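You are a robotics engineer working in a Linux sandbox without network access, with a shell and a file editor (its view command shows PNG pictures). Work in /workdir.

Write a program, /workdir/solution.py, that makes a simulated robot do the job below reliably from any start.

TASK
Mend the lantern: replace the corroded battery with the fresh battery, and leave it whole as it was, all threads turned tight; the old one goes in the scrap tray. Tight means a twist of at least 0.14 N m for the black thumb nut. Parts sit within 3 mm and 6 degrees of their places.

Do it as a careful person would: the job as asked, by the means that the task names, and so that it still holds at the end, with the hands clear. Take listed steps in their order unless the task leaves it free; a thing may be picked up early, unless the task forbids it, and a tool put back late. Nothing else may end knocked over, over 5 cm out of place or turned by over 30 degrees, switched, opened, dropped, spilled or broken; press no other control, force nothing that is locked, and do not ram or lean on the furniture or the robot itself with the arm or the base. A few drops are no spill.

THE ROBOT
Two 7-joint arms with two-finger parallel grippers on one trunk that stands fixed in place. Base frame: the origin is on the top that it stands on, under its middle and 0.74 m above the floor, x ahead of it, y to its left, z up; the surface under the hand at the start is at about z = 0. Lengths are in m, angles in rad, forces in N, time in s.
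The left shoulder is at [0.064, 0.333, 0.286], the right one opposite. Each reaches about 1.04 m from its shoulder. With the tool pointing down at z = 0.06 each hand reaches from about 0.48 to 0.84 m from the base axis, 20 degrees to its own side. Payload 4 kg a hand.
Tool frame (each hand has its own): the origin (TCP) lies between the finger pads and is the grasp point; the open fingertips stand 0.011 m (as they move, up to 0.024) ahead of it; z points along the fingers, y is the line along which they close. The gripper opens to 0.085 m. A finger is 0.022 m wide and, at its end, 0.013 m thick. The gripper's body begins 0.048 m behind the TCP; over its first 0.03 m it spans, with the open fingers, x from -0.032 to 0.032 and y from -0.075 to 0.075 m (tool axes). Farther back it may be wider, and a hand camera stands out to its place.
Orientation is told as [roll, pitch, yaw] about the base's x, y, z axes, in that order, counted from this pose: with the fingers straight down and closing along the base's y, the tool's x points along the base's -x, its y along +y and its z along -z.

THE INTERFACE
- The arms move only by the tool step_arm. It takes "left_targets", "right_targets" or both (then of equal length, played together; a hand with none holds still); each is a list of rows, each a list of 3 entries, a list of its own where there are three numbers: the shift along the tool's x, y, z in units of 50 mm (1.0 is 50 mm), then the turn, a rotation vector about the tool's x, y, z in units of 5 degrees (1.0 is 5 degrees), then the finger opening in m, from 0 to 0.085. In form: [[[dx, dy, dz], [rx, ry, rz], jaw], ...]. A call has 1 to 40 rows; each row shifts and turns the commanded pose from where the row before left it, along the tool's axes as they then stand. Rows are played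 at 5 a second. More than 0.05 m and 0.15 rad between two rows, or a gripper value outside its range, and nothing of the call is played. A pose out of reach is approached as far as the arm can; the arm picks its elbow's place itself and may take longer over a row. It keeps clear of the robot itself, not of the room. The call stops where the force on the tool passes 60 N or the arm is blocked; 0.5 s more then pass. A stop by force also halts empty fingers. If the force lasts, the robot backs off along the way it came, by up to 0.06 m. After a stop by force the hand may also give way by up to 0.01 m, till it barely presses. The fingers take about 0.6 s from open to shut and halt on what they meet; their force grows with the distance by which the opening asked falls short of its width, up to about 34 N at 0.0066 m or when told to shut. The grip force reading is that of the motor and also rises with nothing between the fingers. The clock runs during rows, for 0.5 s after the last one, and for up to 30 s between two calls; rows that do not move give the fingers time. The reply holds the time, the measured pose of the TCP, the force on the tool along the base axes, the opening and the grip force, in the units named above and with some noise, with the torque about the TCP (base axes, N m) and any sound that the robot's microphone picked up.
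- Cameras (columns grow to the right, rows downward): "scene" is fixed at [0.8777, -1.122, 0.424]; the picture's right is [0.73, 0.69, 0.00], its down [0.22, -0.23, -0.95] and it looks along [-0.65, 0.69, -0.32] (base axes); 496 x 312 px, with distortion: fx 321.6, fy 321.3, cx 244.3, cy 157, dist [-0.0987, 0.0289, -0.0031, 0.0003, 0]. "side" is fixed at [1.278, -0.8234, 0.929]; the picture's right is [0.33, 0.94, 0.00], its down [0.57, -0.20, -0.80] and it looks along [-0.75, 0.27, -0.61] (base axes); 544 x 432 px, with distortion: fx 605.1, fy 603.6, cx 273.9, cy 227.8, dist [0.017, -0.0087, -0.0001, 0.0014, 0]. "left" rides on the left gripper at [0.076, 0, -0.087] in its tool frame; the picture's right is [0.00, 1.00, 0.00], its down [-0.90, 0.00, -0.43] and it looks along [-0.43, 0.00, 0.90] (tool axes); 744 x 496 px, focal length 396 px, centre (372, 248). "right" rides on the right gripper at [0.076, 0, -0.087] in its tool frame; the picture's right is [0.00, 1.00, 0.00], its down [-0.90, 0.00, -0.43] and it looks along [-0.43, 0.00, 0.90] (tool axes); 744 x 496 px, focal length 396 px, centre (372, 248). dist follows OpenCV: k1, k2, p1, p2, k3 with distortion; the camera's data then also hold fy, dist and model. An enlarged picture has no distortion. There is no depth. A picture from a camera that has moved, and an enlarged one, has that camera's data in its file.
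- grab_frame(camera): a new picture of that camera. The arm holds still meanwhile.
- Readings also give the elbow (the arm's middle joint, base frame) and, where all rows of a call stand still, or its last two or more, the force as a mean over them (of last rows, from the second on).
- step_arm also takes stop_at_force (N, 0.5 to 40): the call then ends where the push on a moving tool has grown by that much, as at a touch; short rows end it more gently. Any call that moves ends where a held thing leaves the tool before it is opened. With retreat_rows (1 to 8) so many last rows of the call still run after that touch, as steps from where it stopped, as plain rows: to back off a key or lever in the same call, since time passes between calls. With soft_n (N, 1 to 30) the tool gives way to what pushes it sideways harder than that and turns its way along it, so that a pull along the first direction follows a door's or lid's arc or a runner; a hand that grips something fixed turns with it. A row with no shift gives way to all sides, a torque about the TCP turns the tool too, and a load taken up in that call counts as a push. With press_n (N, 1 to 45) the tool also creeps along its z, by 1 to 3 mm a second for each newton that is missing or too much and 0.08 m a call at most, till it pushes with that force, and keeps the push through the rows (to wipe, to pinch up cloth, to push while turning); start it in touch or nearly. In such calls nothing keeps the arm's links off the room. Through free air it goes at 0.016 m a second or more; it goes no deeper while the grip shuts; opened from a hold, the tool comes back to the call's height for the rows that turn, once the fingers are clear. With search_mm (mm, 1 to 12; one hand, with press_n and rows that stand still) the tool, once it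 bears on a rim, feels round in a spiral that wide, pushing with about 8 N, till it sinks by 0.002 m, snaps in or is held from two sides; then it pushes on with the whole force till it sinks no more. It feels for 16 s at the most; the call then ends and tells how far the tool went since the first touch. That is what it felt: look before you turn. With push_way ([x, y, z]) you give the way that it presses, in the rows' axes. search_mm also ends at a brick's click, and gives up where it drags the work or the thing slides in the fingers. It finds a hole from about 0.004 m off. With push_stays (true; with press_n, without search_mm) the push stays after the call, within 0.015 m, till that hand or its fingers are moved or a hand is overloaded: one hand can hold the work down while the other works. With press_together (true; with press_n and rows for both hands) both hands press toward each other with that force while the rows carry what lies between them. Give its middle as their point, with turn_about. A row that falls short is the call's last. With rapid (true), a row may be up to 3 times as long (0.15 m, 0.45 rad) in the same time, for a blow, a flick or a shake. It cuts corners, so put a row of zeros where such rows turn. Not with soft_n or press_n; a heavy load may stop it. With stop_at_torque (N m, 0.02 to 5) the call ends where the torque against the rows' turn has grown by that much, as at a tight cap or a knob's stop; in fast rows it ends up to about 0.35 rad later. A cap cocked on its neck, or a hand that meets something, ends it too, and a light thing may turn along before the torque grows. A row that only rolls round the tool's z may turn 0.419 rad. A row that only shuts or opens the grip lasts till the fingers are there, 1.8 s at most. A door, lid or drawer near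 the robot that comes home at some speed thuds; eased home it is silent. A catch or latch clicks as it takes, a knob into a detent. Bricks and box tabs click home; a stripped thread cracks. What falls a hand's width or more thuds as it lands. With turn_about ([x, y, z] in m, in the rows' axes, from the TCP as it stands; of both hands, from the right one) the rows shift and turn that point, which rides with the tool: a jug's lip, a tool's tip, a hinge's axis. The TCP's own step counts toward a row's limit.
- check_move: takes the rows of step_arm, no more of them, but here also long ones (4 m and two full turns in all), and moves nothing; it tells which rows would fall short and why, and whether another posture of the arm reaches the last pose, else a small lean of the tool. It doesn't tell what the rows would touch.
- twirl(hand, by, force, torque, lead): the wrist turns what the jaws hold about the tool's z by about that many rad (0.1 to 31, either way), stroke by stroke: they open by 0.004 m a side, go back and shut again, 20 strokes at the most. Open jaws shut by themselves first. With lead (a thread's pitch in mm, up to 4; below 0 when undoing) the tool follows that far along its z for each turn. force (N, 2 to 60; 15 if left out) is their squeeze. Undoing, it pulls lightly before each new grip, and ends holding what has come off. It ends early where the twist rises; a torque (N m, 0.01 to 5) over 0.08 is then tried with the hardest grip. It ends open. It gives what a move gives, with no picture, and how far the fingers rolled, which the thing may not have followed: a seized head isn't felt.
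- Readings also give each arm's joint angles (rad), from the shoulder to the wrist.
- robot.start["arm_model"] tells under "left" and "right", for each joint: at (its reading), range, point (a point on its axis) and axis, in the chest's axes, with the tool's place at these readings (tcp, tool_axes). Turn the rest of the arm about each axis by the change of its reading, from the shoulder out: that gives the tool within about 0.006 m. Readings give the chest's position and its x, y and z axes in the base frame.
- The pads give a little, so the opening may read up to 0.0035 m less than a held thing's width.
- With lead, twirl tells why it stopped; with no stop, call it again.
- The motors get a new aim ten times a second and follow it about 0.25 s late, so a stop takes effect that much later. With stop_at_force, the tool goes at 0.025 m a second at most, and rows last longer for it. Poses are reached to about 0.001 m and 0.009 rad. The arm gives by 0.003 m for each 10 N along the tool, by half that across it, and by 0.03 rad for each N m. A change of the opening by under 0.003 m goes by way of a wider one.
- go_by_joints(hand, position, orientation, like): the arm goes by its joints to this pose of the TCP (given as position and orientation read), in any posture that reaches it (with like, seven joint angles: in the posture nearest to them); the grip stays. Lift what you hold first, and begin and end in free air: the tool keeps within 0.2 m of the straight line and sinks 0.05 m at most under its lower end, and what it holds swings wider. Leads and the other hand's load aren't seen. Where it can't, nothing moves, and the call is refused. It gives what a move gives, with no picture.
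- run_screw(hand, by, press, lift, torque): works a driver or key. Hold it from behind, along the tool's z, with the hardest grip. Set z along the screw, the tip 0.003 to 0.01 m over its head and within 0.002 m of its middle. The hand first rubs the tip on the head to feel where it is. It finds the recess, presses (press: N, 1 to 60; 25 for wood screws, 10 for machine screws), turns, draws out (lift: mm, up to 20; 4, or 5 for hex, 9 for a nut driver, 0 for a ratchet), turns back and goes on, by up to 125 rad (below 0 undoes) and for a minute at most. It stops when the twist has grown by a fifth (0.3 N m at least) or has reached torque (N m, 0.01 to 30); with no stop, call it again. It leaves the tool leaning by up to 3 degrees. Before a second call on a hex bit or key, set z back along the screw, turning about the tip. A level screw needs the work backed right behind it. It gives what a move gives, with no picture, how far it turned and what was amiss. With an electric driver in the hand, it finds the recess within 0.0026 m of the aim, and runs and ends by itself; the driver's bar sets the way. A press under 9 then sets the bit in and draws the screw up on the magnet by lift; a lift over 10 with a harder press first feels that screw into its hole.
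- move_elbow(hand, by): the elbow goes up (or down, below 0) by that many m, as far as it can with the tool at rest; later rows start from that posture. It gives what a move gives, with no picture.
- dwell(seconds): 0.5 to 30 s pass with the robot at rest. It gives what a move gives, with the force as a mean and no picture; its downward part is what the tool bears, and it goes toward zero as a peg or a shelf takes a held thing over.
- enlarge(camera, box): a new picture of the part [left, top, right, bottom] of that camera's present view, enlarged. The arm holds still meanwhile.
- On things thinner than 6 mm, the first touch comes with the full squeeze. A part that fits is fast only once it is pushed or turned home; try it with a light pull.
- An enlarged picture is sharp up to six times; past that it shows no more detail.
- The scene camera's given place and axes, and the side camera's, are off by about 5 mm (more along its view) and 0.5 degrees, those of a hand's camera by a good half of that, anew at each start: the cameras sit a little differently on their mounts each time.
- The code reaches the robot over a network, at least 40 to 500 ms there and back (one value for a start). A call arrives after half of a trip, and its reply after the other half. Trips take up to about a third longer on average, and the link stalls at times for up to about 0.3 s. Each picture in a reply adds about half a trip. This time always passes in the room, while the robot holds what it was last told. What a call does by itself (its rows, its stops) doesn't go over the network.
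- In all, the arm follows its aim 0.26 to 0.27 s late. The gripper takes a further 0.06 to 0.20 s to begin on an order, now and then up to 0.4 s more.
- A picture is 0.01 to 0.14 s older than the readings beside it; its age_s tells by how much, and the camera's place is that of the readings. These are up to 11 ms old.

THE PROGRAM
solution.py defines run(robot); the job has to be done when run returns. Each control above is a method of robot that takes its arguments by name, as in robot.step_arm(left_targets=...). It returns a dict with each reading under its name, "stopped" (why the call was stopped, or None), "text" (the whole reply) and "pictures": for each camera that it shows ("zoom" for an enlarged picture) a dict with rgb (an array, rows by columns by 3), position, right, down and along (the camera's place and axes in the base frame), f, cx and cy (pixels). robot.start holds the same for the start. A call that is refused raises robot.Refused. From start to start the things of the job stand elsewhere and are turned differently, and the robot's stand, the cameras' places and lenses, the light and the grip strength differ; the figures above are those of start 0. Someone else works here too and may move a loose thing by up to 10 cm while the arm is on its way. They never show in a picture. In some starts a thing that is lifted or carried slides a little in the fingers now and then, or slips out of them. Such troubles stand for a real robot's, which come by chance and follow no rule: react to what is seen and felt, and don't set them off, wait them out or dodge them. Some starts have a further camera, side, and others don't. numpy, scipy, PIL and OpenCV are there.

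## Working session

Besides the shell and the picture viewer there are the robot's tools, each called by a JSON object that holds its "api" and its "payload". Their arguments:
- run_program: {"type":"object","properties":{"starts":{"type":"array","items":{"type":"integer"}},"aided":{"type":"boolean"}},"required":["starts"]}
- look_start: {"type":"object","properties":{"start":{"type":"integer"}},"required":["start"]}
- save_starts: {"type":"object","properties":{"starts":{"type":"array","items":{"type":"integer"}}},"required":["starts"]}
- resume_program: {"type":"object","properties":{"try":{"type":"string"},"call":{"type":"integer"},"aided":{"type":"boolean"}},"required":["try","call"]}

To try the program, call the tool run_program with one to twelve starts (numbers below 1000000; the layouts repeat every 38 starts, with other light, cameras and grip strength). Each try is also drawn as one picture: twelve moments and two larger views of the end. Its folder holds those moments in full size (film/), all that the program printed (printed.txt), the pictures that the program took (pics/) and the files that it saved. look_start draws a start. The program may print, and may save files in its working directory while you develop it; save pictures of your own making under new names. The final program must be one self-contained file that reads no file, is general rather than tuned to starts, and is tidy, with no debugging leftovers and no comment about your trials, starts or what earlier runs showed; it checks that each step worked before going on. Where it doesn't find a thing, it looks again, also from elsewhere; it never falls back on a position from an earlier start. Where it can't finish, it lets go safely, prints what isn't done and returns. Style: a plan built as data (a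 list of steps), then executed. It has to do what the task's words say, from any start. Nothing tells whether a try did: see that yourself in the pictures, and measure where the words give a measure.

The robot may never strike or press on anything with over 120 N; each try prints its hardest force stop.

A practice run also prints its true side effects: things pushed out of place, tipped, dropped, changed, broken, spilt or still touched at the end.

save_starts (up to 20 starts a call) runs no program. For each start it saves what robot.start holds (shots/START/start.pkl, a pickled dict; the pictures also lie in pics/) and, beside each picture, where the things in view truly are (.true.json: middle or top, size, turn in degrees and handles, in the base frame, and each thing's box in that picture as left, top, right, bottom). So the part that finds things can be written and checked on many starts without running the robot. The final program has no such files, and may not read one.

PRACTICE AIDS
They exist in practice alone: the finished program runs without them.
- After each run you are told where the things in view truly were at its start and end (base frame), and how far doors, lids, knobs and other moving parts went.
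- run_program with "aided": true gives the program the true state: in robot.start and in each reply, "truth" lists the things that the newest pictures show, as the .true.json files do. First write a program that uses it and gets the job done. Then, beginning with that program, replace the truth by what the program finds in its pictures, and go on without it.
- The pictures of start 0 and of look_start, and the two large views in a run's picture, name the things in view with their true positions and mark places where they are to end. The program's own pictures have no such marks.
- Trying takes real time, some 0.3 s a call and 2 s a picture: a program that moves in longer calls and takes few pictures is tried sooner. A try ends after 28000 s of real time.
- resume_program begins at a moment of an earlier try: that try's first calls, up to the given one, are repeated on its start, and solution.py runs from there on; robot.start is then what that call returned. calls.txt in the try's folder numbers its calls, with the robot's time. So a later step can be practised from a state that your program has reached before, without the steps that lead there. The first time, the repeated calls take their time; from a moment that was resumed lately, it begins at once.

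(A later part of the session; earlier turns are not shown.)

```bash
cd /workdir; cat src/e_scene.py
```

```text
# ---------------------------------------------------------------- what is where

BOTH_WAYS = (0, PI)
ALL_ROUND = np.arange(8) * PI / 4
PAST_THE_STUDS = np.array([0, 1, -1, 4, 3, 5]) * PI / 4
LEANS = (-0.3, 0.35, -0.55, 0.6, -0.75, 0.75)


def grasps(height, yaws, offset=0.0, leans=(0.0,)):
    """Tool poses in a thing's frame with the finger pads at this height; offset and lean are away from the camera."""
    return [frame((0, 0, max(height, 0.0025 + 0.012 * np.cos(lean) + 0.011 * abs(np.sin(lean)))), yaw)
            @ frame((offset, 0, 0)) @ DOWN @ frame(pitch=-lean) @ frame((0, 0, -0.012))
            for lean in leans for yaw in yaws]


class Thing:
    """A rigid thing, with its frame under its middle. It rests on its base: the table (None), a thing or an arm.

    In the batteries, x points to the contacts. A part has a seat in the lantern, and must be aligned with that
    from `mouth` above it. `grips` suit the lantern; `spare_grips` are for the open table. `crown` is the height of a
    flat top by which it can be slid. `grain` is the spacing of the places that a search tries, and `turns` are the
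    ways round that can be told apart.
    """

    def __init__(self, name, blocks, grain, width=None, opening=None, weight=0.0, seat=None, mouth=0.0,
                 grips=(), spare_grips=(), crown=None):
        self.name, self.blocks, self.grain, self.weight = name, blocks, grain, weight
        self.width, self.opening, self.grips, self.spare_grips = width, opening, list(grips), list(spare_grips)
        self.seat, self.mouth = seat, mouth
        self.presses = grasps(crown + 0.012, ALL_ROUND, leans=(0,) + LEANS[:4]) if crown else []
        self.round = blocks in (NUT, GLOBE)
        self.turns = BOTH_WAYS if blocks in (FRESH, LEAFLET) else (0,)
        self.base = self.place = self.gripped = None

    @property
    def pose(self):
        return self.place if self.base is None else self.base.pose @ self.place

    @property
    def bearers(self):
        """This thing, what it rests on, what that rests on, and so on."""
        chain = [self]
        while chain[-1].base is not None:
            chain.append(chain[-1].base)
        return chain

    @property
    def known(self):
        return self.bearers[-1].pose is not None

    @property
    def held(self):
        return isinstance(self.base, Arm)

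    @property
    def seated(self):
        return (isinstance(self.base, Thing) and self.base.blocks is LANTERN
                and np.less(apart(self.place, self.seat), (0.005, 0.12)).all())

    def level(self, base):
        """The height at which it stands on a base."""
        return 0 if base is None else self.seat[2, 3] if base.blocks is LANTERN else TRAY_FLOOR

    def rest(self, base, pose):
        self.base, self.place = base, pose if base is None else inverse(base.pose) @ pose

    def stand(self, base, pose):
        """Notes that it stands upright on a base, straight under or over that pose."""
        self.rest(base, frame((*pose[:2, 3], self.level(base)), heading(base.pose if base and self.round else pose)))


def job_things():
    battery = dict(width=0.047, opening=0.056, weight=4.5, seat=frame((-0.001, 0, 0.005)), mouth=0.048, crown=0.047,
                   grips=grasps(0.042, BOTH_WAYS, leans=(0.1,)), spare_grips=grasps(0.031, BOTH_WAYS, leans=LEANS))
    nut = dict(width=0.0215, opening=0.034, mouth=0.012,
               grips=grasps(0.015, ALL_ROUND), spare_grips=grasps(0.015, ALL_ROUND, leans=LEANS[:4]))
    return [
        Thing("tray", TRAY, 0.012),
        Thing("leaflet", LEAFLET, 0.011),
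        Thing("lantern", LANTERN, 0.012, width=0.0135, opening=0.04, weight=10,
              grips=grasps(0.171, BOTH_WAYS), spare_grips=grasps(0.174, BOTH_WAYS, leans=LEANS[:4])),
        Thing("fresh battery", FRESH, 0.009, **battery),
        Thing("corroded battery", CORRODED, 0.007, **battery),
        Thing("bar", BAR, 0.005, width=0.016, opening=0.026, seat=frame((-0.0315, 0, 0.052), PI / 2), mouth=0.021,
              grips=grasps(0.0145, BOTH_WAYS, 0.028), spare_grips=grasps(0.0145, BOTH_WAYS, 0.015, LEANS), crown=0.014),
        Thing("deck", DECK, 0.01, width=0.024, opening=0.044, weight=1, seat=frame((0, 0, 0.068)), mouth=0.096,
              grips=grasps(0.05, BOTH_WAYS), spare_grips=grasps(0.05, ALL_ROUND, leans=(0,) + LEANS[:4])),
        Thing("globe", GLOBE, 0.004, width=0.058, opening=0.078, seat=frame((0, 0, 0.072)), mouth=0.012,
              grips=grasps(0.051, PAST_THE_STUDS), spare_grips=grasps(0.051, ALL_ROUND, leans=(0,) + LEANS[:4])),
        Thing("hood", HOOD, 0.012, width=0.0135, opening=0.04, weight=1, seat=frame((0, 0, 0.137)), mouth=0.018,
              grips=grasps(0.034, BOTH_WAYS), spare_grips=grasps(0.036, BOTH_WAYS, leans=LEANS), crown=0.044),
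        Thing("first nut", NUT, 0.004, seat=frame((STUD, 0, 0.152)), **nut),
        Thing("second nut", NUT, 0.004, seat=frame((-STUD, 0, 0.152)), **nut)]


class Scene:
    """The things on the table, and the eyes to keep track of them."""

    def __init__(self, robot):
        self.robot = robot
        self.arms = [Arm(robot, side) for side in ("left", "right")]
        self.things = {thing.name: thing for thing in job_things()}
        self.lantern, self.tray, self.fresh = (self.things[name] for name in ("lantern", "tray", "fresh battery"))
        for thing in self.things.values():
            if thing.seat is not None and thing is not self.fresh:
                thing.base, thing.place = self.lantern, thing.seat
        self.stand = POST + [block for arm in self.arms for block in arm.chain.column()]
        self.table = None

    def other(self, arm):
        return self.arms[arm is self.arms[0]]

    def riders(self, base):
        return [thing for thing in self.things.values() if thing.base is base]

    def model(self, thing):
        """The blocks of a thing and of all that rides on it, in its frame."""
        return thing.blocks + [block.placed(rider.place) for rider in self.riders(thing) for block in rider.blocks]

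    def load(self, arm):
        """The blocks of what a hand holds, in the tool's frame."""
        return [block.placed(thing.place) for thing in self.riders(arm) for block in self.model(thing)]

    def solids(self, *but):
        """The blocks of all known things, but these and what they bear."""
        return [block.placed(thing.pose) for thing in self.things.values()
                if thing.known and not any(bearer in but for bearer in thing.bearers) for block in thing.blocks]

    def on_table(self, points, margin):
        return (np.abs(carry(inverse(self.table), points)[..., :2]) < TABLE[0].half[:2] - margin).all(-1)

    def robot_blocks(self, seeing=None):
        """The robot itself as it stands, without the hand that is looking."""
        return self.stand + [block for arm in self.arms for block in arm.solids(arm.joints)[:3 if arm is seeing else 4]]

    def view(self, arm, picture=None):
        picture = picture or self.robot.grab_frame(camera=arm.side)["pictures"][arm.side]
        arm.view = View(picture, arm.mount, [block.placed(arm.pose) for block in fingers(arm.width)],
                        self.robot_blocks(arm))
        return arm.view

    def find_table(self, views):
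        """Fits the table top, with its y axis toward the green wall."""
        feet = np.array([arm.chain.shoulder * (1, 1, 0) for arm in self.arms])

        def best(guesses, reaches):
            matches = [Match(TABLE, guess, views, self.solids(), reaches=reaches) for guess in guesses
                       if TABLE[0].placed(guess).distance(feet).max() < 0.001]
            if not matches:
                raise Trouble("the table's edges are not to be seen")
            return max(matches, key=lambda match: match.worth).pose

        pose = best(candidates(TABLE, views, lattice(np.zeros(3), 0.6, 0.03), 0.035, 12), (20, 10, 6))
        pose = best([pose @ frame((slide, 0, 0)) for slide in np.arange(-0.6, 0.61, 0.03)], (16, 6))
        beyond = np.array([(x, y, 0) for x in np.linspace(-1, 1, 40) for y in (0.4, 0.45, 0.5)])
        self.table = max((pose, pose @ frame(yaw=PI)), key=lambda turned: sum(
            np.nansum(view.read(tone(view.rgb, "green"), view.project(carry(turned, beyond)))) for view in views))

    def best_fit(self, thing, views, spots, count, **options):
        """The best match for a thing near one of these spots, or None. It is taken to have turned least."""
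        model, cover = self.model(thing), self.solids(thing)
        former = heading(thing.pose) if thing.known else 0.0
        matches = []
        for places in spots:
            places = places[self.on_table(places, -0.02)]
            if len(places):
                shown = np.any([view.shows(places + main_block(model).bounds[1, 2] * UP, cover) for view in views], 0)
                places = places[shown & (room_at(cover + self.stand, places + 0.002 * UP) > -0.001)]
            for guess in candidates(model, views, places, thing.grain, count) if len(places) else ():
                yaw = former + (0 if thing.round else wrap(2 * (heading(guess) - former)) / 2)
                matches += [Match(model, frame(guess[:3, 3], yaw + turn), views, cover, **options)
                            for turn in thing.turns]
        matches = [match for match in matches if match.good
                   and clearance(cover + self.stand, moved_balls(match.pose, as_balls(model))) > -0.006]
        return max(matches, key=lambda match: match.worth + np.cos(heading(match.pose) - former), default=None)

    def search(self, thing, views, middle, reach):
        """The best match for a thing that stands upright on the table somewhere round that point, or None."""
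        return self.best_fit(thing, views, [lattice(middle * (1, 1, 0), reach, thing.grain)], 6)

    def trace(self, thing, views):
        """Finds a thing that has fallen from where it is thought to be; it may lie askew, or on another thing."""
        x, y, z = thing.pose[:3, 3]
        spots = [lattice((x, y, height), 0.04 if height else 0.13, thing.grain)
                 for height in np.arange(0, min(z and z + thing.mouth, 0.17) + 0.02, 0.012)]
        match = self.best_fit(thing, views, spots, 3, play=ASKEW, reaches=(20, 14, 8, 4, 3))
        if match is None:
            return False
        foot = at_height(match.pose, 0.01)[:3, 3]
        under = [base for base in (self.lantern, self.tray)
                 if base is not thing and base.blocks[0].placed(base.pose).distance(foot) < 0]
        base = under[0] if under else None
        if abs(match.pose[2, 3] - thing.level(base)) < 0.0035 and match.pose[2, 2] > np.cos(0.08):
            thing.stand(base, match.pose)
        else:
            thing.rest(base, match.pose)
        return True

    def sight(self, thing, views, sure=0.8):
        """Brings a thing's pose up to date if these views show it; gives the match."""
        if thing.base is not None:
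            match = self.sight(thing.base, views, 0.6)
            if not match.good:
                return match
        match, *others = (Match(self.model(thing), thing.pose @ frame(yaw=turn), views, self.solids(thing))
                          for turn in thing.turns)
        if thing.base is None and not (match.good and match.share > sure):
            others.append(self.search(thing, views, thing.pose[:3, 3], 0.15))
        for other in others:
            if other and other.good and (not match.good or other.worth > 1.15 * match.worth):
                match = other
        if match.good:
            thing.rest(thing.base, match.pose)
        return match

    def confirm(self, thing, view):
        """Makes sure that a thing stands where it was seen last, as far as this view tells."""
        match = Match(self.model(thing), thing.pose, [view], self.solids(thing))
        if match.absent or match.good and apart(match.pose, thing.pose)[0] > 0.004 + 2 * match.doubt[:2].max():
            raise Trouble(f"the {thing.name} has moved")

    def sight_held(self, thing):
        """Brings a thing's pose in the hand up to date: it may have slid down in the fingers."""
        arm = thing.base
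        view, model, best = self.view(arm), self.model(thing), None
        for slide in (0, 0.006, 0.012, 0.018):
            match = Match(model, shifted(arm.pose @ thing.gripped, -slide * UP), [view], [],
                          ROUND_IN_HAND if thing.round else IN_HAND, reaches=(14, 8, 4, 3))
            if best is None or match.worth > 1.15 * best.worth:
                best = match
            if best.share > 0.85:
                break
        if best.good:
            thing.rest(arm, best.pose)
        return best
```

```bash
cd /workdir; cat src/f_planner.py
```

```text
# ---------------------------------------------------------------- where the arms can go

MARGIN = 0.02
FLOOR = box(4, 4, -0.1, 0.06)
UNEXPLORED = box(4, 4, -0.1, 0.28)
BATTERY_ROOM = FRESH + [box(0.06, 0.13, 0.06, 0.3)]
SWEEP = 2.1
# For a free place: its price, the room all round it, and the effort that it may take to get at it.
ROOMINESS = [(0.0, 0.035, 0.5), (0.15, 0.022, 0.8), (0.5, 0.013, 1.2), (1.0, 0.008, 3.0)]


def hover(tool, base):
    """The pose over a grip from which the hand, and what it holds, can move sideways."""
    return at_height(tool, max(tool[2, 3] + 0.1, 0.25 if base is not None and base.name == "lantern" else 0.15))


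def alike(one, other):
    distance, angle = apart(one, other)
    return distance < 0.01 and angle < 0.1


class Planner:
    """Works out postures, routes, viewpoints, grips and free places. It moves nothing."""

    def __init__(self, scene):
        self.scene, self.worker, self.ground = scene, None, UNEXPLORED
        self.barred_poses, self.barred_swings = [], []

    def unbar(self):
        self.barred_poses, self.barred_swings = [], []

    def obstacles(self, arm, *but, now=False):
        """What an arm must keep clear of, with the other arm at its home, or as it stands now."""
        scene, idle = self.scene, self.scene.other(arm)
        return (scene.solids(arm, *but) + scene.stand + [WALL.placed(scene.table)]
                + idle.solids(idle.joints if now else idle.home))

    def hand(self, arm):
        """A hand as it travels: with what it holds, or else half shut."""
        load = self.scene.load(arm)
        return np.vstack([hand_balls(round(arm.width, 2)), as_balls(load)]) if load else hand_balls(SLIM)

    def posture(self, arm, pose):
        if (arm.sector[0] < arm.chain.bearing(pose[:3, 3] - WRIST * pose[:3, 2]) < arm.sector[1]
                and not any(each is arm and alike(pose, other) for each, other in self.barred_poses)):
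            return arm.chain.solve(pose)
        return None

    def effort(self, arm, poses, hand, blocks, margin):
        """How awkward the worst of these poses is: 0 for easy, about 1 near a limit, infinity past one."""
        worst = 0.0
        for pose in poses:
            joints = self.posture(arm, pose)
            gap = -1 if joints is None else clearance(blocks, arm.balls(joints, hand))
            if gap < margin:
                return np.inf
            span, roll = arm.chain.span(pose), abs(joints[6])
            worst = max(worst, 0.05 * roll + 1.5 * ramp(roll, 2.15, 2.9) + ramp(span, 0.29, SPANS[0])
                        + ramp(span, 0.63, SPANS[1]) + ramp(gap, margin + 0.025, margin))
        return worst

    # -- routes

    def route(self, arm, goal, now=False):
        """Poses and joint angles by way of which an arm can swing to a pose; None if there is no way."""
        chain, ends = arm.chain, (arm.pose, goal)
        rolls = [np.clip(wrap(heading(end) - chain.bearing(end[:3, 3])), -1.5, 1.5) for end in ends]
        levels = ((0.21, 0.4), (0.33, 0.42), (0.48, 0.42))
        stations = [at_height(end, z) for end in ends for z in (0.22, 0.32, 0.42) if z > end[2, 3] + 0.02]
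        stations += [chain.upright(chain.around(chain.bearing(end[:3, 3]), *level), roll)
                     for end, roll in zip(ends, rolls) for level in levels]
        route = self.way_through(arm, goal, stations, now, MARGIN)
        if route is None:
            stations += [chain.upright(chain.around(bearing, *level), roll) for bearing in np.arange(-2.8, 2.9, 0.4)
                         for level in levels + ((0.27, 0.25),) for roll in (-1.5, 0, 1.5)]
            stations += [shifted(end, (x, y, 0.05)) for end in ends for x, y, _ in lattice(np.zeros(3), 0.07, 0.07)]
            route = self.way_through(arm, goal, stations, now, MARGIN)
        return route or now and self.way_through(arm, goal, stations, now, MARGIN / 2) or None

    def way_through(self, arm, goal, stations, now, margin):
        """The quickest chain of swings by way of some of these poses."""
        hand, blocks = self.hand(arm), self.obstacles(arm, now=now) + [self.ground]
        poses, joints = [arm.pose, goal] + stations, [arm.joints, self.posture(arm, goal)]
        if joints[1] is None:
            return None
        joints += [self.posture(arm, pose) for pose in stations]
        room = {node: gaps(blocks, arm.balls(angles, hand)) for node, angles in enumerate(joints) if angles is not None}
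        least = np.minimum(np.minimum(room[0], room[1]) - 0.002, margin)
        nodes = {node for node in room if (room[node] > least).all()}

        def time(one, other):
            return np.abs(joints[one] - joints[other]).max() * 3 + (one != other)

        def free(one, other):
            if any(alike(poses[one], start) and alike(poses[other], end) for start, end in self.barred_swings):
                return False
            need = np.minimum(np.minimum(room[one], room[other]), margin) - 0.004
            shares = np.linspace(0, 1, int(5 * time(one, other)) + 3)[1:-1]
            return all((gaps(blocks, arm.balls(joints[one] + share * (joints[other] - joints[one]), hand)) > need).all()
                       for share in np.r_[shares[2::4], shares[::4], shares[1::2]])

        queue, reached = [(0, 0, [0])], set()
        for _ in range(1500):
            while queue and queue[0][2][-1] in reached:
                heapq.heappop(queue)
            if not queue:
                break
            _, spent, path = heapq.heappop(queue)
            last = path[-1]
            if last and not free(path[-2], last):
                continue
            if last == 1:
                return [(poses[node], joints[node]) for node in path[1:]]
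            reached.add(last)
            for node in nodes - reached:
                if len(nodes) < 20 or abs(joints[node][0] - joints[last][0]) < 1.3:
                    total = spent + time(last, node)
                    heapq.heappush(queue, (total + 1.5 * time(node, 1), total, path + [node]))
        return None

    def allot(self, arm):
        """Sets how far an arm can swing round, and its home: as far from the other arm as the wall allows."""
        chain, blocks = arm.chain, self.scene.stand + [WALL.placed(self.scene.table)]
        postures = {bearing: chain.solve(chain.upright(chain.around(bearing, 0.21, 0.4)))
                    for bearing in np.arange(-3, 3.01, 0.1)}
        runs = [list(run) for free, run in itertools.groupby(postures, key=lambda bearing: clearance(
            blocks, arm.balls(postures[bearing], hand_balls(OPEN))) > MARGIN + 0.01) if free]
        if runs:
            run = min(runs, key=lambda run: np.abs(run - chain.bearing(arm.pose[:3, 3])).min())
            arm.sector = run[0] - 0.3, run[-1] + 0.3
            outward = np.sign(chain.shoulder[1]) * PI / 2
            bearing = min(run[1:-1] or run, key=lambda each: abs(each - outward))
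            stretched = chain.solve(chain.upright(chain.around(bearing, 0.38, 0.4)))
            roomy = abs(bearing - outward) < 0.3 and clearance(blocks, arm.balls(stretched, hand_balls(OPEN))) > 0.06
            arm.home = stretched if roomy else postures[bearing]

    # -- viewpoints

    def vantages(self, arm, poses, points, cost):
        """The poses that an arm can take, with the share of these points that each shows; the best first."""
        scene, idle = self.scene, self.scene.other(arm)
        cover = [block for block in scene.solids(arm) + scene.stand + idle.solids(idle.home) if block.opaque]
        view, load, shares = copy.copy(arm.view), scene.load(arm), []
        view.arms = []
        for pose in poses:
            view.given = pose @ arm.lens
            shares.append(view.shows(points, cover + [block.placed(pose) for block in load]).mean())
        blocks, hand = self.obstacles(arm) + [self.ground], self.hand(arm)
        offers = (offer for offer in sorted(zip(shares, poses), key=lambda offer: cost(offer[1]) - offer[0])
                  if self.effort(arm, offer[1:], hand, blocks, MARGIN) < 1.2)
        return (offer for offer in itertools.islice(offers, 8) if self.route(arm, offer[1]))

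    def overlooks(self, arm, points, views):
        """Poses high over the table that show these points, away from where those views were taken."""
        chain = arm.chain
        poses = [chain.upright(chain.around(bearing, radius, 0.41), roll) for bearing in np.arange(-2.8, 2.9, 0.4)
                 for radius in (0.25, 0.45) for roll in (-2, -1, 0, 1, 2)]
        poses = [pose for pose in poses if self.scene.on_table(pose[:3, 3], -0.15)
                 and all(np.linalg.norm((pose @ arm.lens)[:3, 3] - view.eye) > 0.05 for view in views)]
        return self.vantages(arm, poses, points, lambda pose: 0.02 * sum(apart(arm.pose, pose)))

    def viewpoints(self, arm, thing, eyes):
        """Poses for a close look at a thing, away from where the camera has been already."""
        block = main_block([block.placed(thing.pose) for block in self.scene.model(thing)])
        top = carry(block.pose, block.ring(24)[0] + block.half[2] * UP)
        middle = at_height(thing.pose, top[:, 2].max())[:3, 3]
        poses = [arm.chain.upright(spot + rise * UP, roll) for spot in lattice(middle, 0.14, 0.07)
                 for rise in (0.12, 0.2, 0.3) for roll in (-2.1, -1.4, -0.7, 0, 0.7, 1.4, 2.1)]
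        poses = [pose for pose in poses if 0.26 < arm.chain.span(pose) < 0.69
                 and all(np.linalg.norm((pose @ arm.lens)[:3, 3] - eye) > 0.15 for eye in eyes)]

        def cost(pose):
            return 2 * np.linalg.norm((pose @ arm.lens)[:3, 3] - middle) + 0.04 * apart(arm.pose, pose)[1]

        return self.vantages(arm, sorted(poses, key=cost)[:250], top, cost)

    # -- grips

    def access(self, arm, grip, thing, base, pose):
        """The effort for an arm to take a thing from this pose on this base, or to put it there."""
        tool, hand = pose @ grip, hand_balls(thing.opening)
        if not SPANS[0] < arm.chain.span(tool) < SPANS[1] or carry(tool, hand[:, :3])[:, 2].min() < 0:
            return np.inf
        blocks = self.obstacles(arm, *((thing, base) if base is self.scene.lantern else (thing,)))
        poses = [tool, between(tool, hover(tool, base), 0.5)]
        if thing.blocks is NUT and base is self.scene.lantern:
            poses += [arm.chain.upright(tool[:3, 3], roll) for roll in np.linspace(-SWEEP, SWEEP, 5)]
        effort = self.effort(arm, poses, hand, blocks, 0.001)
        return effort if effort == np.inf else max(effort, self.effort(arm, [hover(tool, base)], hand, blocks, 0.003))

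    def priced(self, holds):
        """These grips for either arm, each with a price: the working arm and an upright hand are cheapest."""
        return [(0.4 * (arm is not self.worker) + 4 * (1 + grip[2, 2]), arm, grip)
                for arm in self.scene.arms for grip in holds]

    def holds(self, thing, base):
        """The arms and grips that may serve for a thing on this base, each with a price."""
        if base is self.scene.lantern:
            return [(0.0, self.worker, grip) for grip in thing.grips]
        return self.priced(thing.grips + thing.spare_grips)

    def options(self, thing, base, poses, holds=None):
        """The ways to get at a thing in one of these poses, as (cost, arm, grip, pose); the cheapest first."""
        ways = [(price + self.access(arm, grip, thing, base, pose), arm, grip, pose)
                for price, arm, grip in (self.holds(thing, base) if holds is None else holds) for pose in poses]
        return sorted((way for way in ways if way[0] < np.inf), key=lambda way: way[0])

    def first_grip(self, thing, takers):
        """The arm and grip to take a thing with: one of the takers, else one that can hand it on; or None."""
        ways = self.options(thing, thing.base, [thing.pose])
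        direct = [way for way in ways if any(way[1] is taker and way[2] is hold for _, taker, hold in takers)]
        for _, arm, grip, _ in (direct if takers else ways)[:4]:
            if self.route(arm, hover(thing.pose @ grip, thing.base)):
                return arm, grip
        for _, arm, grip, _ in ways[:8] if takers else ():
            if self.route(arm, hover(thing.pose @ grip, thing.base)) and self.parking(thing, arm, grip, takers) is not None:
                return arm, grip
        return None

    def slide(self, thing):
        """An arm, a way to press on a thing that no hand gets round, and the nearest pose where one does; or None."""
        scene, start = self.scene, thing.pose
        foot, blocks = as_balls(thing.blocks), scene.solids(thing) + scene.stand
        least = np.minimum(gaps(blocks, moved_balls(start, foot)) - 0.001, 0.01)
        ways = self.options(thing, None, [start], self.priced(thing.presses))
        shifts = sorted(lattice(np.zeros(3), 0.15, 0.025), key=np.linalg.norm)
        for limit, shift in itertools.product((0.8, 2.5), shifts if ways else ()):
            path = [shifted(start, share * shift) for share in np.linspace(0.2, 1, 5)]
            if (all((gaps(blocks, moved_balls(pose, foot)) > least).all() for pose in path)
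                    and scene.on_table(carry(path[-1], foot[:, :3]), 0.01).all()
                    and all(any(way[0] < limit for way in self.options(thing, None, [pose])) for pose in path[:2:-1])):
                for _, arm, press, _ in ways:
                    if (all(self.access(arm, press, thing, None, pose) < 3 for pose in path)
                            and self.route(arm, hover(start @ press, None))):
                        return arm, press, path[-1]
        return None

    # -- places

    def places(self, thing, spots, costs, yaws):
        """Poses at these spots in which a thing stands free on the table, with the effort that each is worth.

        Cheap and roomy ones come first.
        """
        scene = self.scene
        foot, blocks = as_balls(scene.model(thing)), scene.solids(thing) + scene.stand
        wanted = [block.placed(each.pose) for each, room in ((scene.lantern, LANTERN), (scene.fresh, BATTERY_ROOM))
                  if each is not thing and each.base is None for block in room]
        room = room_at(blocks, spots + 0.01 * UP) - foot[:, 1].max()
        choices = [(costs[index] + price, index, spare, limit) for price, spare, limit in ROOMINESS
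                   for index in np.flatnonzero(scene.on_table(spots, 0.03) & (room > spare))]
        for _, index, spare, limit in sorted(choices):
            for yaw in yaws(spots[index]):
                pose = frame(spots[index], yaw)
                balls = moved_balls(pose, foot)
                if (scene.on_table(balls[:, :3], max(spare, 0.02)).all() and clearance(blocks, balls) > spare
                        and clearance(wanted, balls) > 1.6 * spare):
                    yield pose, limit

    def parking(self, thing, arm, grip, takers):
        """A free place where an arm with this grip can set a thing down, and one of the takers can get at it."""
        scene, chain = self.scene, arm.chain
        spots = lattice(chain.shoulder * (1, 1, 0), 0.8, 0.025)

        def strain(each):
            return np.abs(each.chain.radius(spots) - 0.44)

        def yaws(spot):
            return chain.bearing(spot) - heading(grip) + np.array([0, 0.8, -0.8, 1.6, -1.6, 2.2, -2.2])

        strains = np.maximum(strain(arm), np.min([strain(taker) for _, taker, _ in takers], 0))
        spots, strains = spots[strains < 0.3], strains[strains < 0.3]
        post = chain.bearing(np.zeros(3))
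        past_post = (chain.bearing(spots) < post) != (chain.bearing(thing.pose[:3, 3]) < post)
        hemmed_in = ramp(room_at(scene.stand + scene.solids(thing), spots + 0.14 * UP), 0.2, 0.08)
        costs = 0.3 * np.hypot(*(spots - thing.pose[:3, 3]).T[:2]) + 6 * strains ** 2 + 0.3 * past_post + 0.2 * hemmed_in
        fitting = (pose for pose, limit in itertools.islice(self.places(thing, spots, costs, yaws), 4000)
                   if self.access(arm, grip, thing, None, pose) < limit
                   and any(self.access(taker, hold, thing, None, pose) < limit for _, taker, hold in takers))
        return next((pose for pose in itertools.islice(fitting, 12)
                     if not thing.held or self.route(arm, hover(pose @ grip, None))), None)

    def haul(self, goal, ways):
        """Of these ways to take the lantern, an arm, a grip and a height to carry it straight to a pose; or None."""
        lantern = self.scene.lantern
        for lift, (_, arm, grip, _) in itertools.product((0.012, 0.06), ways):
            hand = np.vstack([hand_balls(0.02), moved_balls(inverse(grip), as_balls(self.scene.model(lantern)))])
            path = [shifted(between(lantern.pose, goal, share) @ grip, lift * UP) for share in np.linspace(0, 1, 9)]
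            if (self.access(arm, grip, lantern, None, goal) < 3
                    and self.effort(arm, path, hand, self.obstacles(arm, lantern), 0.003) < 4):
                return arm, grip, lift
        return None

    def workable(self, arm, pose, limit):
        """Whether an arm gets at every part if the lantern stands there, whichever way round that is."""
        lantern = self.scene.lantern
        return all(any(self.access(arm, grip, part, lantern, pose @ frame(yaw=turn) @ part.seat) < limit
                       for grip in part.grips) for part in self.scene.riders(lantern) for turn in BOTH_WAYS)

    def workplace(self):
        """The arm that is to do the work, and where the lantern is to go for it (None if it can stay)."""
        lantern, choices = self.scene.lantern, []
        middle, ways = lantern.pose[:3, 3], self.options(lantern, None, [lantern.pose])[:8]
        for arm in sorted(self.scene.arms, key=lambda each: abs(each.chain.radius(middle) - 0.35)):
            relays = 0.15 * sum(not 0.24 < arm.chain.radius(thing.pose[:3, 3]) < 0.66
                                for thing in (self.scene.tray, self.scene.fresh))
            choices += [(relays + price, arm, None) for price, _, limit in ROOMINESS
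                        if self.workable(arm, lantern.pose, limit)][:1]
            spots = np.array([spot for spot in lattice(middle, 0.5, 0.02) if 0.26 < arm.chain.radius(spot) < 0.58])
            for pose, limit in self.places(lantern, spots, np.linalg.norm(spots - middle, axis=1),
                                           lambda _: heading(lantern.pose) + np.array([0, 0.4, -0.4, 0.8, -0.8])):
                cost = relays + 0.1 + apart(lantern.pose, pose)[0] + next(p for p, _, most in ROOMINESS if most == limit)
                if cost > min([choice[0] for choice in choices] + [2]):
                    break
                if self.workable(arm, pose, limit) and self.haul(pose, ways):
                    choices.append((cost, arm, pose))
                    break
        if not choices:
            raise Trouble("no place was found where an arm gets at the whole lantern")
        return min(choices, key=lambda choice: choice[0])[1:]
```

```bash
cd /workdir; cat src/g_job.py
```

```text
# ---------------------------------------------------------------- the job

NUDGES = [(0, 0), (-0.0015, 0), (0.0015, 0)]
PITCH = 0.0008
NUT_HELD, NUT_LOOSE = 0.018, 0.032
TIGHT = 0.22


class Job:
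    """The steps of the plan, and the skills that they are made of. A step that raises Trouble can be done again."""

    def __init__(self, robot):
        self.robot, self.scene = robot, Scene(robot)
        self.planner = Planner(self.scene)
        self.lantern, self.tray, self.things = self.scene.lantern, self.scene.tray, self.scene.things
        self.overviews, self.lost, self.origin = [], [], None

    # -- moving about

    def move(self, arm, goal):
        distance, angle = apart(arm.pose, goal)
        if distance < 0.02 and angle < 0.2:
            return arm.go(goal)
        if arm.jaw > SLIM and not self.scene.riders(arm):
            arm.grip(SLIM)
        for _ in range(5):
            route = self.planner.route(arm, goal, now=True)
            if route is None:
                break
            try:
                for pose, joints in route:
                    arm.swing(joints)
                return
            except self.robot.Refused:
                self.planner.barred_swings.append((arm.pose, pose))
        self.planner.barred_poses.append((arm, goal))
        raise Trouble("the arm found no way")

    def stow(self, arm):
        home = arm.chain.forward(arm.home)[0]
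        if apart(arm.pose, home)[0] > 0.02:
            self.move(arm, home)

    def travel(self, arm, goal):
        self.stow(self.scene.other(arm))
        self.move(arm, goal)

    # -- looking

    def find_table(self):
        scene = self.scene
        self.overviews = [scene.view(arm) for arm in scene.arms]
        self.overviews += [View(self.robot.grab_frame(camera=name)["pictures"][name], arms=scene.robot_blocks())
                           for name in self.robot.start["pictures"] if name not in ("left", "right")]
        scene.find_table(self.overviews)
        for arm in scene.arms:
            self.planner.allot(arm)

    def scan(self):
        """Takes pictures from above that together show the table as far as the arms reach."""
        scene, views = self.scene, []
        cells = lattice(np.zeros(3), 1, 0.05)
        cells = cells[[min(arm.chain.radius(cell) for arm in scene.arms) < 0.7 for cell in cells]]
        unseen = np.ones(len(cells), bool)
        while len(views) < 7:
            wanted = cells[unseen & scene.on_table(cells, 0.02)]
            offers = [(share * len(wanted) - 8 * (arm is not self.planner.worker), share * len(wanted), arm, pose)
                      for arm in scene.arms if len(wanted)
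                      for share, pose in itertools.islice(self.planner.overlooks(arm, wanted, self.overviews), 1)]
            _, gain, arm, pose = max(offers, key=lambda offer: offer[0], default=(0, 0, None, None))
            if gain < 12:
                break
            self.travel(arm, pose)
            views.append(scene.view(arm))
            self.overviews.append(views[-1])
            unseen &= ~(views[-1].shows(cells, scene.solids()) & (np.linalg.norm(cells - views[-1].eye, axis=1) < 0.75))
        return views

    def find(self, *names):
        """Searches the whole table for things."""
        views, missing = self.scan(), []
        if self.planner.ground is UNEXPLORED:
            self.scene.find_table(self.overviews)
        for thing in (self.things[name] for name in names):
            matches = [self.scene.search(thing, [view], np.zeros(3), 1) for view in views]
            best = max(filter(None, matches), key=lambda match: match.worth, default=None)
            if best is None:
                missing.append(thing.name)
            else:
                thing.rest(None, best.pose)
        if missing:
            raise Trouble(f"the {missing[0]} is not to be seen")

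    def survey(self):
        self.find(*(name for name in ("tray", "lantern", "leaflet", "fresh battery") if not self.things[name].known))
        self.planner.ground = FLOOR

    def close_views(self, thing, count, arm=None):
        """Takes pictures of a thing from near by, each from another side, and hands out those taken so far."""
        arms, views = [arm] if arm else sorted(self.scene.arms, key=lambda each: (
            each is not self.planner.worker, each.chain.radius(thing.pose[:3, 3]))), []
        for _ in range(count):
            offers = ((each, pose) for each in arms for share, pose in itertools.islice(
                self.planner.viewpoints(each, thing, [view.eye for view in views]), 1) if share > 0.3)
            arm, pose = next(offers, (None, None))
            if arm is None:
                return
            self.travel(arm, pose)
            views.append(self.scene.view(arm))
            yield views

    def look_at(self, thing, arm=None):
        """Looks at a thing closely, from as many sides as it takes, and then all over the table."""
        if not any(self.scene.sight(thing, views[-1:]).good for views in self.close_views(thing, 3, arm)):
            self.find(thing.bearers[-1].name)
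            if thing.base is not None:
                self.lost.append(thing)
            raise Trouble(f"the {thing.name} was not where it had been")

    def hunt(self, thing):
        """Looks for a thing that has fallen: near by from two sides at a time, and then all over the table."""
        if not any(len(views) > 1 and self.scene.trace(thing, views[-2:]) for views in self.close_views(thing, 4)):
            self.find(thing.name)

    def calibrate(self, arm, thing):
        """Fits the mount of a hand's camera to pictures of a thing from all sides; tells whether they agree."""
        model, views, arm.mount = self.scene.model(thing), [], None
        middle, top = thing.pose[:3, 3], as_balls(model)[:, 2].max()
        for roll, rise in ((-2.1, 0.08), (-0.7, 0.16), (0.7, 0.08), (2.1, 0.16)):
            poses = [arm.chain.upright(spot + (top + rise) * UP, roll) for spot in lattice(middle, 0.09, 0.03)]
            for share, pose in itertools.islice(self.planner.vantages(
                    arm, poses, middle[None] + top * UP, lambda pose: np.linalg.norm(pose[:2, 3] - middle[:2])), 1):
                if share:
                    self.travel(arm, pose)
                    views.append(self.scene.view(arm))
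        if len(views) > 1:
            match = Match(model, thing.pose, views, self.scene.solids(thing), reaches=(24, 14, 8, 4, 3, 3))
            if match.share > 0.7:
                thing.rest(thing.base, match.pose)
                arm.mount = match.mount
        return arm.mount is not None

    def find_contacts(self):
        """Finds out which way round the battery and its bar lie in the open lantern."""
        bar, old, fresh = (self.things[name] for name in ("bar", "corroded battery", "fresh battery"))
        self.look_at(self.lantern, self.planner.worker)
        view = self.planner.worker.view
        fits = [Match(BAR, self.lantern.pose @ frame(yaw=turn) @ bar.seat, [view], []) for turn in BOTH_WAYS]
        if fits[0].good == fits[1].good:
            raise Trouble("the bar is not to be seen")
        for thing in (bar, old, fresh):
            thing.seat = frame(yaw=PI * fits[1].good) @ thing.seat
        bar.place, old.place = bar.seat, old.seat

    # -- taking and putting

    def expect(self, thing, pose, play):
        distance, angle = apart(pose, thing.pose)
        if distance > play or angle > 0.15:
            raise Trouble(f"the {thing.name} has moved")

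    def hover_over(self, thing, arm, grip):
        """Brings a hand over a thing, and makes sure that it is still there."""
        planned = thing.pose
        self.travel(arm, hover(planned @ grip, thing.base))
        if not self.scene.sight(thing, [self.scene.view(arm)]).good:
            self.look_at(thing)
            self.expect(thing, planned, 0.012)
            self.travel(arm, hover(planned @ grip, thing.base))
        self.expect(thing, planned, 0.012)

    def reach_for(self, thing, arm, grip):
        """Brings the open fingers round a thing, and watches it on the way."""
        self.hover_over(thing, arm, grip)
        arm.grip(thing.opening)
        depth = as_balls(self.scene.model(thing))[:, 2].max() - grip[2, 3] + 0.04
        for height, play, within in ((depth, 0.012, 0.001), (0, 0.004, 0.0007)):
            planned, goal = thing.pose, shifted(thing.pose @ grip, height * UP)
            arm.line(goal, 0.005, stop_at_force=3)
            if self.scene.sight(thing, [self.scene.view(arm)]).absent or apart(arm.pose, goal)[0] > 0.004:
                raise Trouble(f"the fingers do not get round the {thing.name}")
            self.expect(thing, planned, play)
            arm.settle(shifted(thing.pose @ grip, height * UP), within)

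    def check_grip(self, thing, arm):
        if not arm.holds(thing.width):
            raise Trouble(f"the {thing.name} is not between the fingers")

    def take(self, thing, arm, grip, lift=None):
        if arm.mount is None and not thing.round:
            self.calibrate(arm, thing.bearers[-1])
        base = thing.base
        threaded = thing.blocks is NUT and base is self.lantern and np.hypot(*(thing.place - thing.seat)[:2, 3]) < 0.006
        if threaded:
            grip = inverse(thing.pose) @ arm.chain.upright((thing.pose @ grip)[:3, 3], -SWEEP)
        self.reach_for(thing, arm, grip)
        arm.grip(thing.width - 0.009)
        self.check_grip(thing, arm)
        if threaded:
            self.unscrew(thing, arm)
        turn = heading(inverse(thing.pose) @ arm.pose @ DOWN) if thing.round else 0
        thing.rest(arm, thing.pose @ frame(yaw=turn))
        thing.place[1, 3] = 0
        thing.gripped, start = thing.place, arm.pose
        if base is self.lantern:
            stuck = arm.line(shifted(start, thing.mouth * UP), 0.005, stop_at_force=thing.weight + 3)
            self.check_grip(thing, arm)
            if stuck:
                arm.touch(arm.pose[2, 3] - start[2, 3], force=thing.weight + 6)
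                self.release(thing, base)
                self.lost.append(thing)
                raise Trouble(f"the {thing.name} sticks")
        arm.go(hover(start, base) if lift is None else shifted(start, lift * UP), step=0.01)
        self.check_grip(thing, arm)
        self.scene.sight_held(thing)

    def slide(self, thing):
        """Presses on a thing with the shut fingers, and slides it over the table to where a hand gets round it."""
        way = self.planner.slide(thing)
        if way is None:
            raise Trouble(f"no hand gets at the {thing.name}")
        arm, press, goal = way
        self.hover_over(thing, arm, press)
        arm.grip(0)
        arm.go(shifted(thing.pose @ press, 0.01 * UP), step=0.005, stop_at_force=3)
        if not arm.touch(0.02):
            raise Trouble(f"the {thing.name} is not under the fingers")
        force, before = 8 + 2 * thing.weight, arm.pose
        arm.press(0.01, force)
        arm.line(shifted(arm.pose, goal[:3, 3] - thing.pose[:3, 3]), 0.004, press_n=force, push_way=arm.downward)
        thing.rest(None, shifted(thing.pose, (arm.pose - before)[:3, 3] * (1, 1, 0)))
        arm.play(arm.relax() + arm.rise(0.02))
        self.lift_clear(arm)
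        self.look_at(thing)

    def pick_up(self, thing, takers):
        way = self.planner.first_grip(thing, takers)
        if way is None and thing.base is None:
            self.slide(thing)
            way = self.planner.first_grip(thing, takers)
        if way is None:
            raise Trouble(f"no hand gets at the {thing.name}")
        self.take(thing, *way)

    def set_down(self, thing, goal):
        """Lowers the held thing by feel till it stands; it may hang lower in the fingers than it seems."""
        arm = thing.base
        above = shifted(goal, min(thing.pose[2, 3] - goal[2, 3], 0.03) * UP)
        arm.go(above @ inverse(thing.place), step=0.005, stop_at_force=3)
        met = arm.touch(thing.pose[2, 3] - goal[2, 3] + 0.01)
        self.check_grip(thing, arm)
        if not met or thing.pose[2, 3] > goal[2, 3] + 0.022:
            raise Trouble(f"the {thing.name} does not come to stand")

    def insert(self, thing):
        """Lets the held part sink into its seat; feels round for the way in where it catches."""
        arm, goal, slack = thing.base, self.lantern.pose @ thing.seat, min(thing.mouth / 5, 0.006)
        if thing.round:
            goal = frame(goal[:3, 3], heading(thing.pose))
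        arm.go(shifted(goal, (thing.mouth + 0.005) * UP) @ inverse(thing.place), step=0.005, stop_at_force=3)
        self.scene.sight_held(thing)
        for nudge in NUDGES:
            self.scene.confirm(self.lantern, arm.view)
            arm.settle(goal @ frame((*nudge, thing.mouth)) @ inverse(thing.place))
            arm.press(thing.mouth + 0.003)
            for feel in (False, True):
                if feel:
                    arm.feel_round()
                    arm.press(thing.pose[2, 3] - goal[2, 3] + 0.003)
                self.check_grip(thing, arm)
                if thing.pose[2, 3] - goal[2, 3] > slack:
                    self.scene.sight_held(thing)
                if abs(thing.pose[2, 3] - goal[2, 3]) < slack and arm.force[2] > 1.5 - thing.weight:
                    return
        raise Trouble(f"the {thing.name} does not go down to its place")

    def release(self, thing, base):
        arm, pose = thing.base, thing.pose
        arm.grip(thing.opening)
        thing.stand(base, pose)
        arm.go(shifted(arm.pose, 0.04 * UP), step=0.005, stop_at_force=6)
        arm.go(hover(shifted(arm.pose, -0.04 * UP), base), step=0.01)

    def put(self, thing, base, place):
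        """Puts the held thing on the table or in another thing, at a pose given in the frame of that."""
        arm, goal = thing.base, place if base is None else base.pose @ place
        self.travel(arm, hover(goal @ inverse(thing.place), base))
        self.check_grip(thing, arm)
        self.scene.sight_held(thing)
        if base is not None:
            self.scene.confirm(base, arm.view)
        if base is not self.lantern:
            self.set_down(thing, goal)
        elif thing.blocks is NUT:
            self.screw_on(thing, arm)
        else:
            self.insert(thing)
        self.release(thing, base)

    def set_aside(self, thing, takers):
        arm, grip = thing.base, inverse(thing.place)
        place = self.planner.parking(thing, arm, grip, takers or [(0, arm, grip)])
        if place is None:
            raise Trouble(f"there is no free place for the {thing.name}")
        self.put(thing, None, place)

    def bring(self, thing, base, places):
        """Brings a thing to one of these places in a base, by way of the table if no one grip serves both ends."""
        planner = self.planner
        self.look_at(base, planner.worker if base is self.lantern else None)
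        for _ in range(4):
            goals = [base.pose @ place for place in places]
            ends = planner.options(thing, base, goals)
            takers = [(0, arm, grip) for _, arm, grip, _ in ends]
            if not thing.held:
                self.pick_up(thing, takers)
            arm, grip = thing.base, inverse(thing.place)
            if thing.blocks is NUT:
                goals = [frame(goals[0][:3, 3], heading(arm.chain.upright(goals[0][:3, 3], SWEEP) @ thing.place))]
            elif thing.round:
                goals = [goals[0] @ frame(yaw=yaw) for yaw in PAST_THE_STUDS]
            suited = arm is planner.worker and any(np.less(apart(grip, hold), (0.005, 0.1)).all() for hold in thing.grips)
            ways = planner.options(thing, base, goals, [(0, arm, grip)])
            if ways and (suited or base is not self.lantern):
                return self.put(thing, base, inverse(base.pose) @ ways[0][3])
            self.set_aside(thing, takers)
        raise Trouble(f"no grip takes the {thing.name} to the {base.name}")

    def haul(self, goal):
        """Carries the closed lantern by its handle, low over the table."""
        lantern = self.lantern
        way = self.planner.haul(goal, self.planner.options(lantern, None, [lantern.pose]))
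        if way is None:
            raise Trouble("there is no way to carry the lantern")
        arm, grip, lift = way
        self.take(lantern, arm, grip, lift)
        arm.go(shifted(goal, lift * UP) @ inverse(lantern.place), step=0.008, stop_at_force=8)
        self.check_grip(lantern, arm)
        self.set_down(lantern, goal)
        self.release(lantern, None)

    # -- threads

    def on_thread(self, arm):
        """Pulls lightly on the nut in the fingers; tells whether the thread holds it."""
        start = arm.pose[2, 3]
        for _ in range(8):
            arm.play(arm.rise(0.0012 + GIVE * max(arm.force[2], 0)) + arm.still(3))
            if arm.force[2] < -2.5:
                return True
            if arm.pose[2, 3] > start + 0.0025:
                return False
        raise Trouble("the hand does not rise")

    def unscrew(self, nut, arm):
        """Turns the gripped nut, stroke by stroke, till a light pull lifts it."""
        offset, start = inverse(arm.pose) @ nut.pose, arm.pose
        arm.play(arm.still(2), press_n=8)
        arm.play(arm.roll(0.8, 0.1), press_n=8)
        arm.play(arm.relax() + arm.roll(2 * SWEEP - 0.8) + arm.still(2))
        for stroke in range(1, 25):
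            self.check_grip(nut, arm)
            if not self.on_thread(arm):
                nut.rest(nut.base, shifted(arm.pose, (0, 0, -offset[2, 3])) @ DOWN)
                return arm.grip(nut.width - 0.009)
            self.regrip(arm, shifted(start, min(stroke * PITCH * SWEEP / PI, 0.005) * UP), -SWEEP)
            arm.play(arm.still() + arm.roll(2 * SWEEP) + arm.still(2))
        raise Trouble("the nut does not come off")

    def regrip(self, arm, pose, roll):
        """Opens the fingers a little, goes to the place of that pose and rolls back. The next row shuts them."""
        arm.jaw = NUT_LOOSE
        shift = (inverse(arm.pose) @ pose)[:3, 3]
        arm.play(arm.still() + arm.relax() + [arm.row(shift)] + arm.roll(roll - arm.rolled))
        arm.jaw = NUT_HELD

    def screw_on(self, nut, arm):
        """Starts the held nut on its stud and runs it down till it meets the hood."""
        arm.go(at_height(arm.pose, nut.seat[2, 3] + nut.mouth + 0.005 + nut.place[2, 3]), step=0.005, stop_at_force=3)
        self.scene.sight_held(nut)
        planned = self.lantern.pose
        self.scene.sight(self.lantern, [arm.view])
        self.expect(self.lantern, planned, 0.008)
        seat = (self.lantern.pose @ nut.seat)[:3, 3]
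        arm.settle(frame(seat + nut.mouth * UP, heading(nut.pose)) @ inverse(nut.place))
        arm.press(nut.mouth + 0.003, 4)
        if nut.pose[2, 3] > seat[2] + 0.0055:
            arm.feel_round()
        self.check_grip(nut, arm)
        arm.play(arm.roll(-2 * SWEEP), press_n=4)
        if not self.on_thread(arm):
            raise Trouble("the nut did not take the thread")
        nut.rest(self.lantern, self.lantern.pose @ nut.seat)
        self.run_down(nut, arm, 0.0045)
        nut.rest(arm, nut.pose)

    def run_down(self, nut, arm, gap):
        """Turns a nut that has about this far to go, stroke by stroke, till the twist rises."""
        lowest = at_height(arm.pose, (nut.pose @ nut.grips[0])[2, 3])
        for stroke in range(20):
            self.regrip(arm, shifted(lowest, max(gap - stroke * PITCH * SWEEP / PI, 0) * UP), SWEEP)
            stopped = arm.play(arm.still() + arm.roll(-2 * SWEEP), stop_at_torque=0.12)
            self.check_grip(nut, arm)
            if stopped:
                return
        raise Trouble("the nut does not come down on the hood")

    def tighten(self, name):
        """Turns a nut to the torque, and takes a new grip to feel that it stays there."""
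        nut, arm = self.things[name], self.planner.worker
        grip = inverse(nut.pose) @ arm.chain.upright(nut.pose[:3, 3] + 0.0295 * UP, 1.0)
        self.reach_for(nut, arm, grip)
        for _ in range(6):
            arm.grip(0)
            self.check_grip(nut, arm)
            arm.play(arm.still(2), press_n=10)
            before = arm.pose
            stopped = arm.play(arm.roll(-0.9, 0.03), press_n=10, stop_at_torque=TIGHT)
            arm.grip(nut.opening)
            if stopped and apart(before, arm.pose)[1] < 0.06:
                return arm.go(hover(arm.pose, self.lantern), step=0.01)
            if not stopped:
                self.run_down(nut, arm, 0.002)
                self.regrip(arm, at_height(arm.pose, (nut.pose @ grip)[2, 3]), 1.0)
        raise Trouble("the nut does not get tight")

    # -- steps

    def make_room(self):
        """Chooses the working arm, and carries the lantern to where that gets at all of it."""
        self.look_at(self.lantern)
        if self.origin is None:
            self.origin = self.lantern.pose
        self.planner.worker, goal = self.planner.workplace()
        if goal is not None:
            self.haul(goal)

    def true_up(self):
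        if not self.calibrate(self.planner.worker, self.lantern):
            self.make_room()
            raise Trouble("the pictures of the lantern do not agree")

    def take_off(self, name):
        part = self.things[name]
        if part.base in (self.lantern, self.tray):
            self.pick_up(part, [])
        if part.held:
            self.set_aside(part, [])

    def scrap(self, name):
        thing = self.things[name]

        def scrapped():
            return thing.base is self.tray and (np.abs(thing.place[:3, 3]) < (0.05, 0.035, 0.012)).all()

        if not scrapped():
            self.bring(thing, self.tray, [frame((0, 0, TRAY_FLOOR), yaw) for yaw in np.arange(12) * PI / 6])
        self.look_at(thing)
        if not scrapped():
            raise Trouble(f"the {name} is not well in the tray")

    def put_in(self, name):
        part = self.things[name]
        if not part.seated:
            self.bring(part, self.lantern, [part.seat])
        if self.scene.sight(part, [self.scene.view(self.planner.worker)]).absent or not part.seated:
            self.lost.append(part)
            raise Trouble(f"the {name} is not seen in its place")

    def return_lantern(self):
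        """Carries the lantern back to where it stood, or as near to that as a hand gets."""
        self.look_at(self.lantern)
        here = self.lantern.pose
        ways = self.planner.options(self.lantern, None, [here])
        for goal in (between(self.origin, here, share) for share in np.linspace(0, 1, 9)):
            if np.less(apart(here, goal), (0.015, 0.15)).all():
                return
            if self.planner.haul(goal, ways):
                return self.haul(goal)

    def clear_hands(self):
        for arm in self.scene.arms:
            self.stow(arm)

    # -- after trouble

    def note_loss(self, thing):
        """Takes a thing that has left the fingers to lie as high as it can, till it has been seen again."""
        x, y, z = thing.pose[:3, 3]
        for base, top in ((self.lantern, 0.181), (self.tray, 0.032), (None, 0.0)):
            if base is None or base is not thing and np.hypot(*(base.pose[:2, 3] - (x, y))) < 0.13:
                thing.rest(None, frame((x, y, min(z, top)), heading(thing.pose)))
                return self.lost.append(thing)

    def lift_clear(self, arm):
        """Takes a hand straight up, with what it holds. The lantern, and a part that sticks, are let go."""
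        for thing in self.scene.riders(arm):
            if not arm.holds(thing.width):
                self.note_loss(thing)
        load = self.scene.riders(arm)
        if not load and arm.jaw < arm.width - 0.002:
            arm.grip(min(arm.width + 0.008, OPEN))
        if self.lantern in load:
            arm.touch(self.lantern.pose[2, 3] + 0.01)
            return self.release(self.lantern, None)
        over_lantern = self.lantern.known and np.hypot(*(arm.pose - self.lantern.pose)[:2, 3]) < 0.17
        height = 0.25 if over_lantern else 0.15
        if arm.pose[2, 3] < height - 0.005:
            stuck = arm.line(at_height(arm.pose, height), 0.005, stop_at_force=5 + sum(thing.weight for thing in load))
            if stuck and load:
                arm.grip(load[0].opening)
                self.note_loss(load[0])
                self.lift_clear(arm)

    def recover(self):
        """Lifts the hands clear, and finds what has been lost."""
        for arm in self.scene.arms:
            self.lift_clear(arm)
        while self.lost:
            self.hunt(self.lost[-1])
            self.lost.pop()

    def let_go(self):
        """Ends the work unfinished: sets down what a hand holds, and takes the hands away."""
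        self.lost.clear()
        for arm in self.scene.arms:
            self.lift_clear(arm)
            for thing in self.scene.riders(arm):
                self.set_aside(thing, [])
        self.clear_hands()


PLAN = [
    ("find the table", Job.find_table),
    ("find the things on it", Job.survey),
    ("make room to work on the lantern", Job.make_room),
    ("true up the hand's camera", Job.true_up),
    ("take off the first nut", Job.take_off, "first nut"),
    ("take off the second nut", Job.take_off, "second nut"),
    ("take off the hood", Job.take_off, "hood"),
    ("take off the globe", Job.take_off, "globe"),
    ("take off the deck", Job.take_off, "deck"),
    ("see which way the battery lies", Job.find_contacts),
    ("take out the bar", Job.take_off, "bar"),
    ("scrap the corroded battery", Job.scrap, "corroded battery"),
    ("put in the fresh battery", Job.put_in, "fresh battery"),
    ("put back the bar", Job.put_in, "bar"),
    ("put back the deck", Job.put_in, "deck"),
    ("put back the globe", Job.put_in, "globe"),
    ("put back the hood", Job.put_in, "hood"),
    ("screw on the second nut", Job.put_in, "second nut"),
    ("screw on the first nut", Job.put_in, "first nut"),
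    ("tighten the first nut", Job.tighten, "first nut"),
    ("tighten the second nut", Job.tighten, "second nut"),
    ("return the lantern to its place", Job.return_lantern),
    ("take the hands away", Job.clear_hands),
]


def attempt(job, words, step, *arguments):
    """Does a step, and again after trouble; tells whether it worked."""
    job.planner.unbar()
    for repeat in range(8):
        try:
            if repeat:
                job.recover()
            step(job, *arguments)
            return True
        except (Trouble, job.robot.Refused) as trouble:
            print(f"To {words}: {trouble}.")
    return False


def run(robot):
    job = Job(robot)
    for index, step in enumerate(PLAN):
        if not attempt(job, *step):
            attempt(job, "let go", Job.let_go)
            print("Not done: " + "; ".join(words for words, *_ in PLAN[index:]) + ".")
            return
    print("The lantern is mended.")
```

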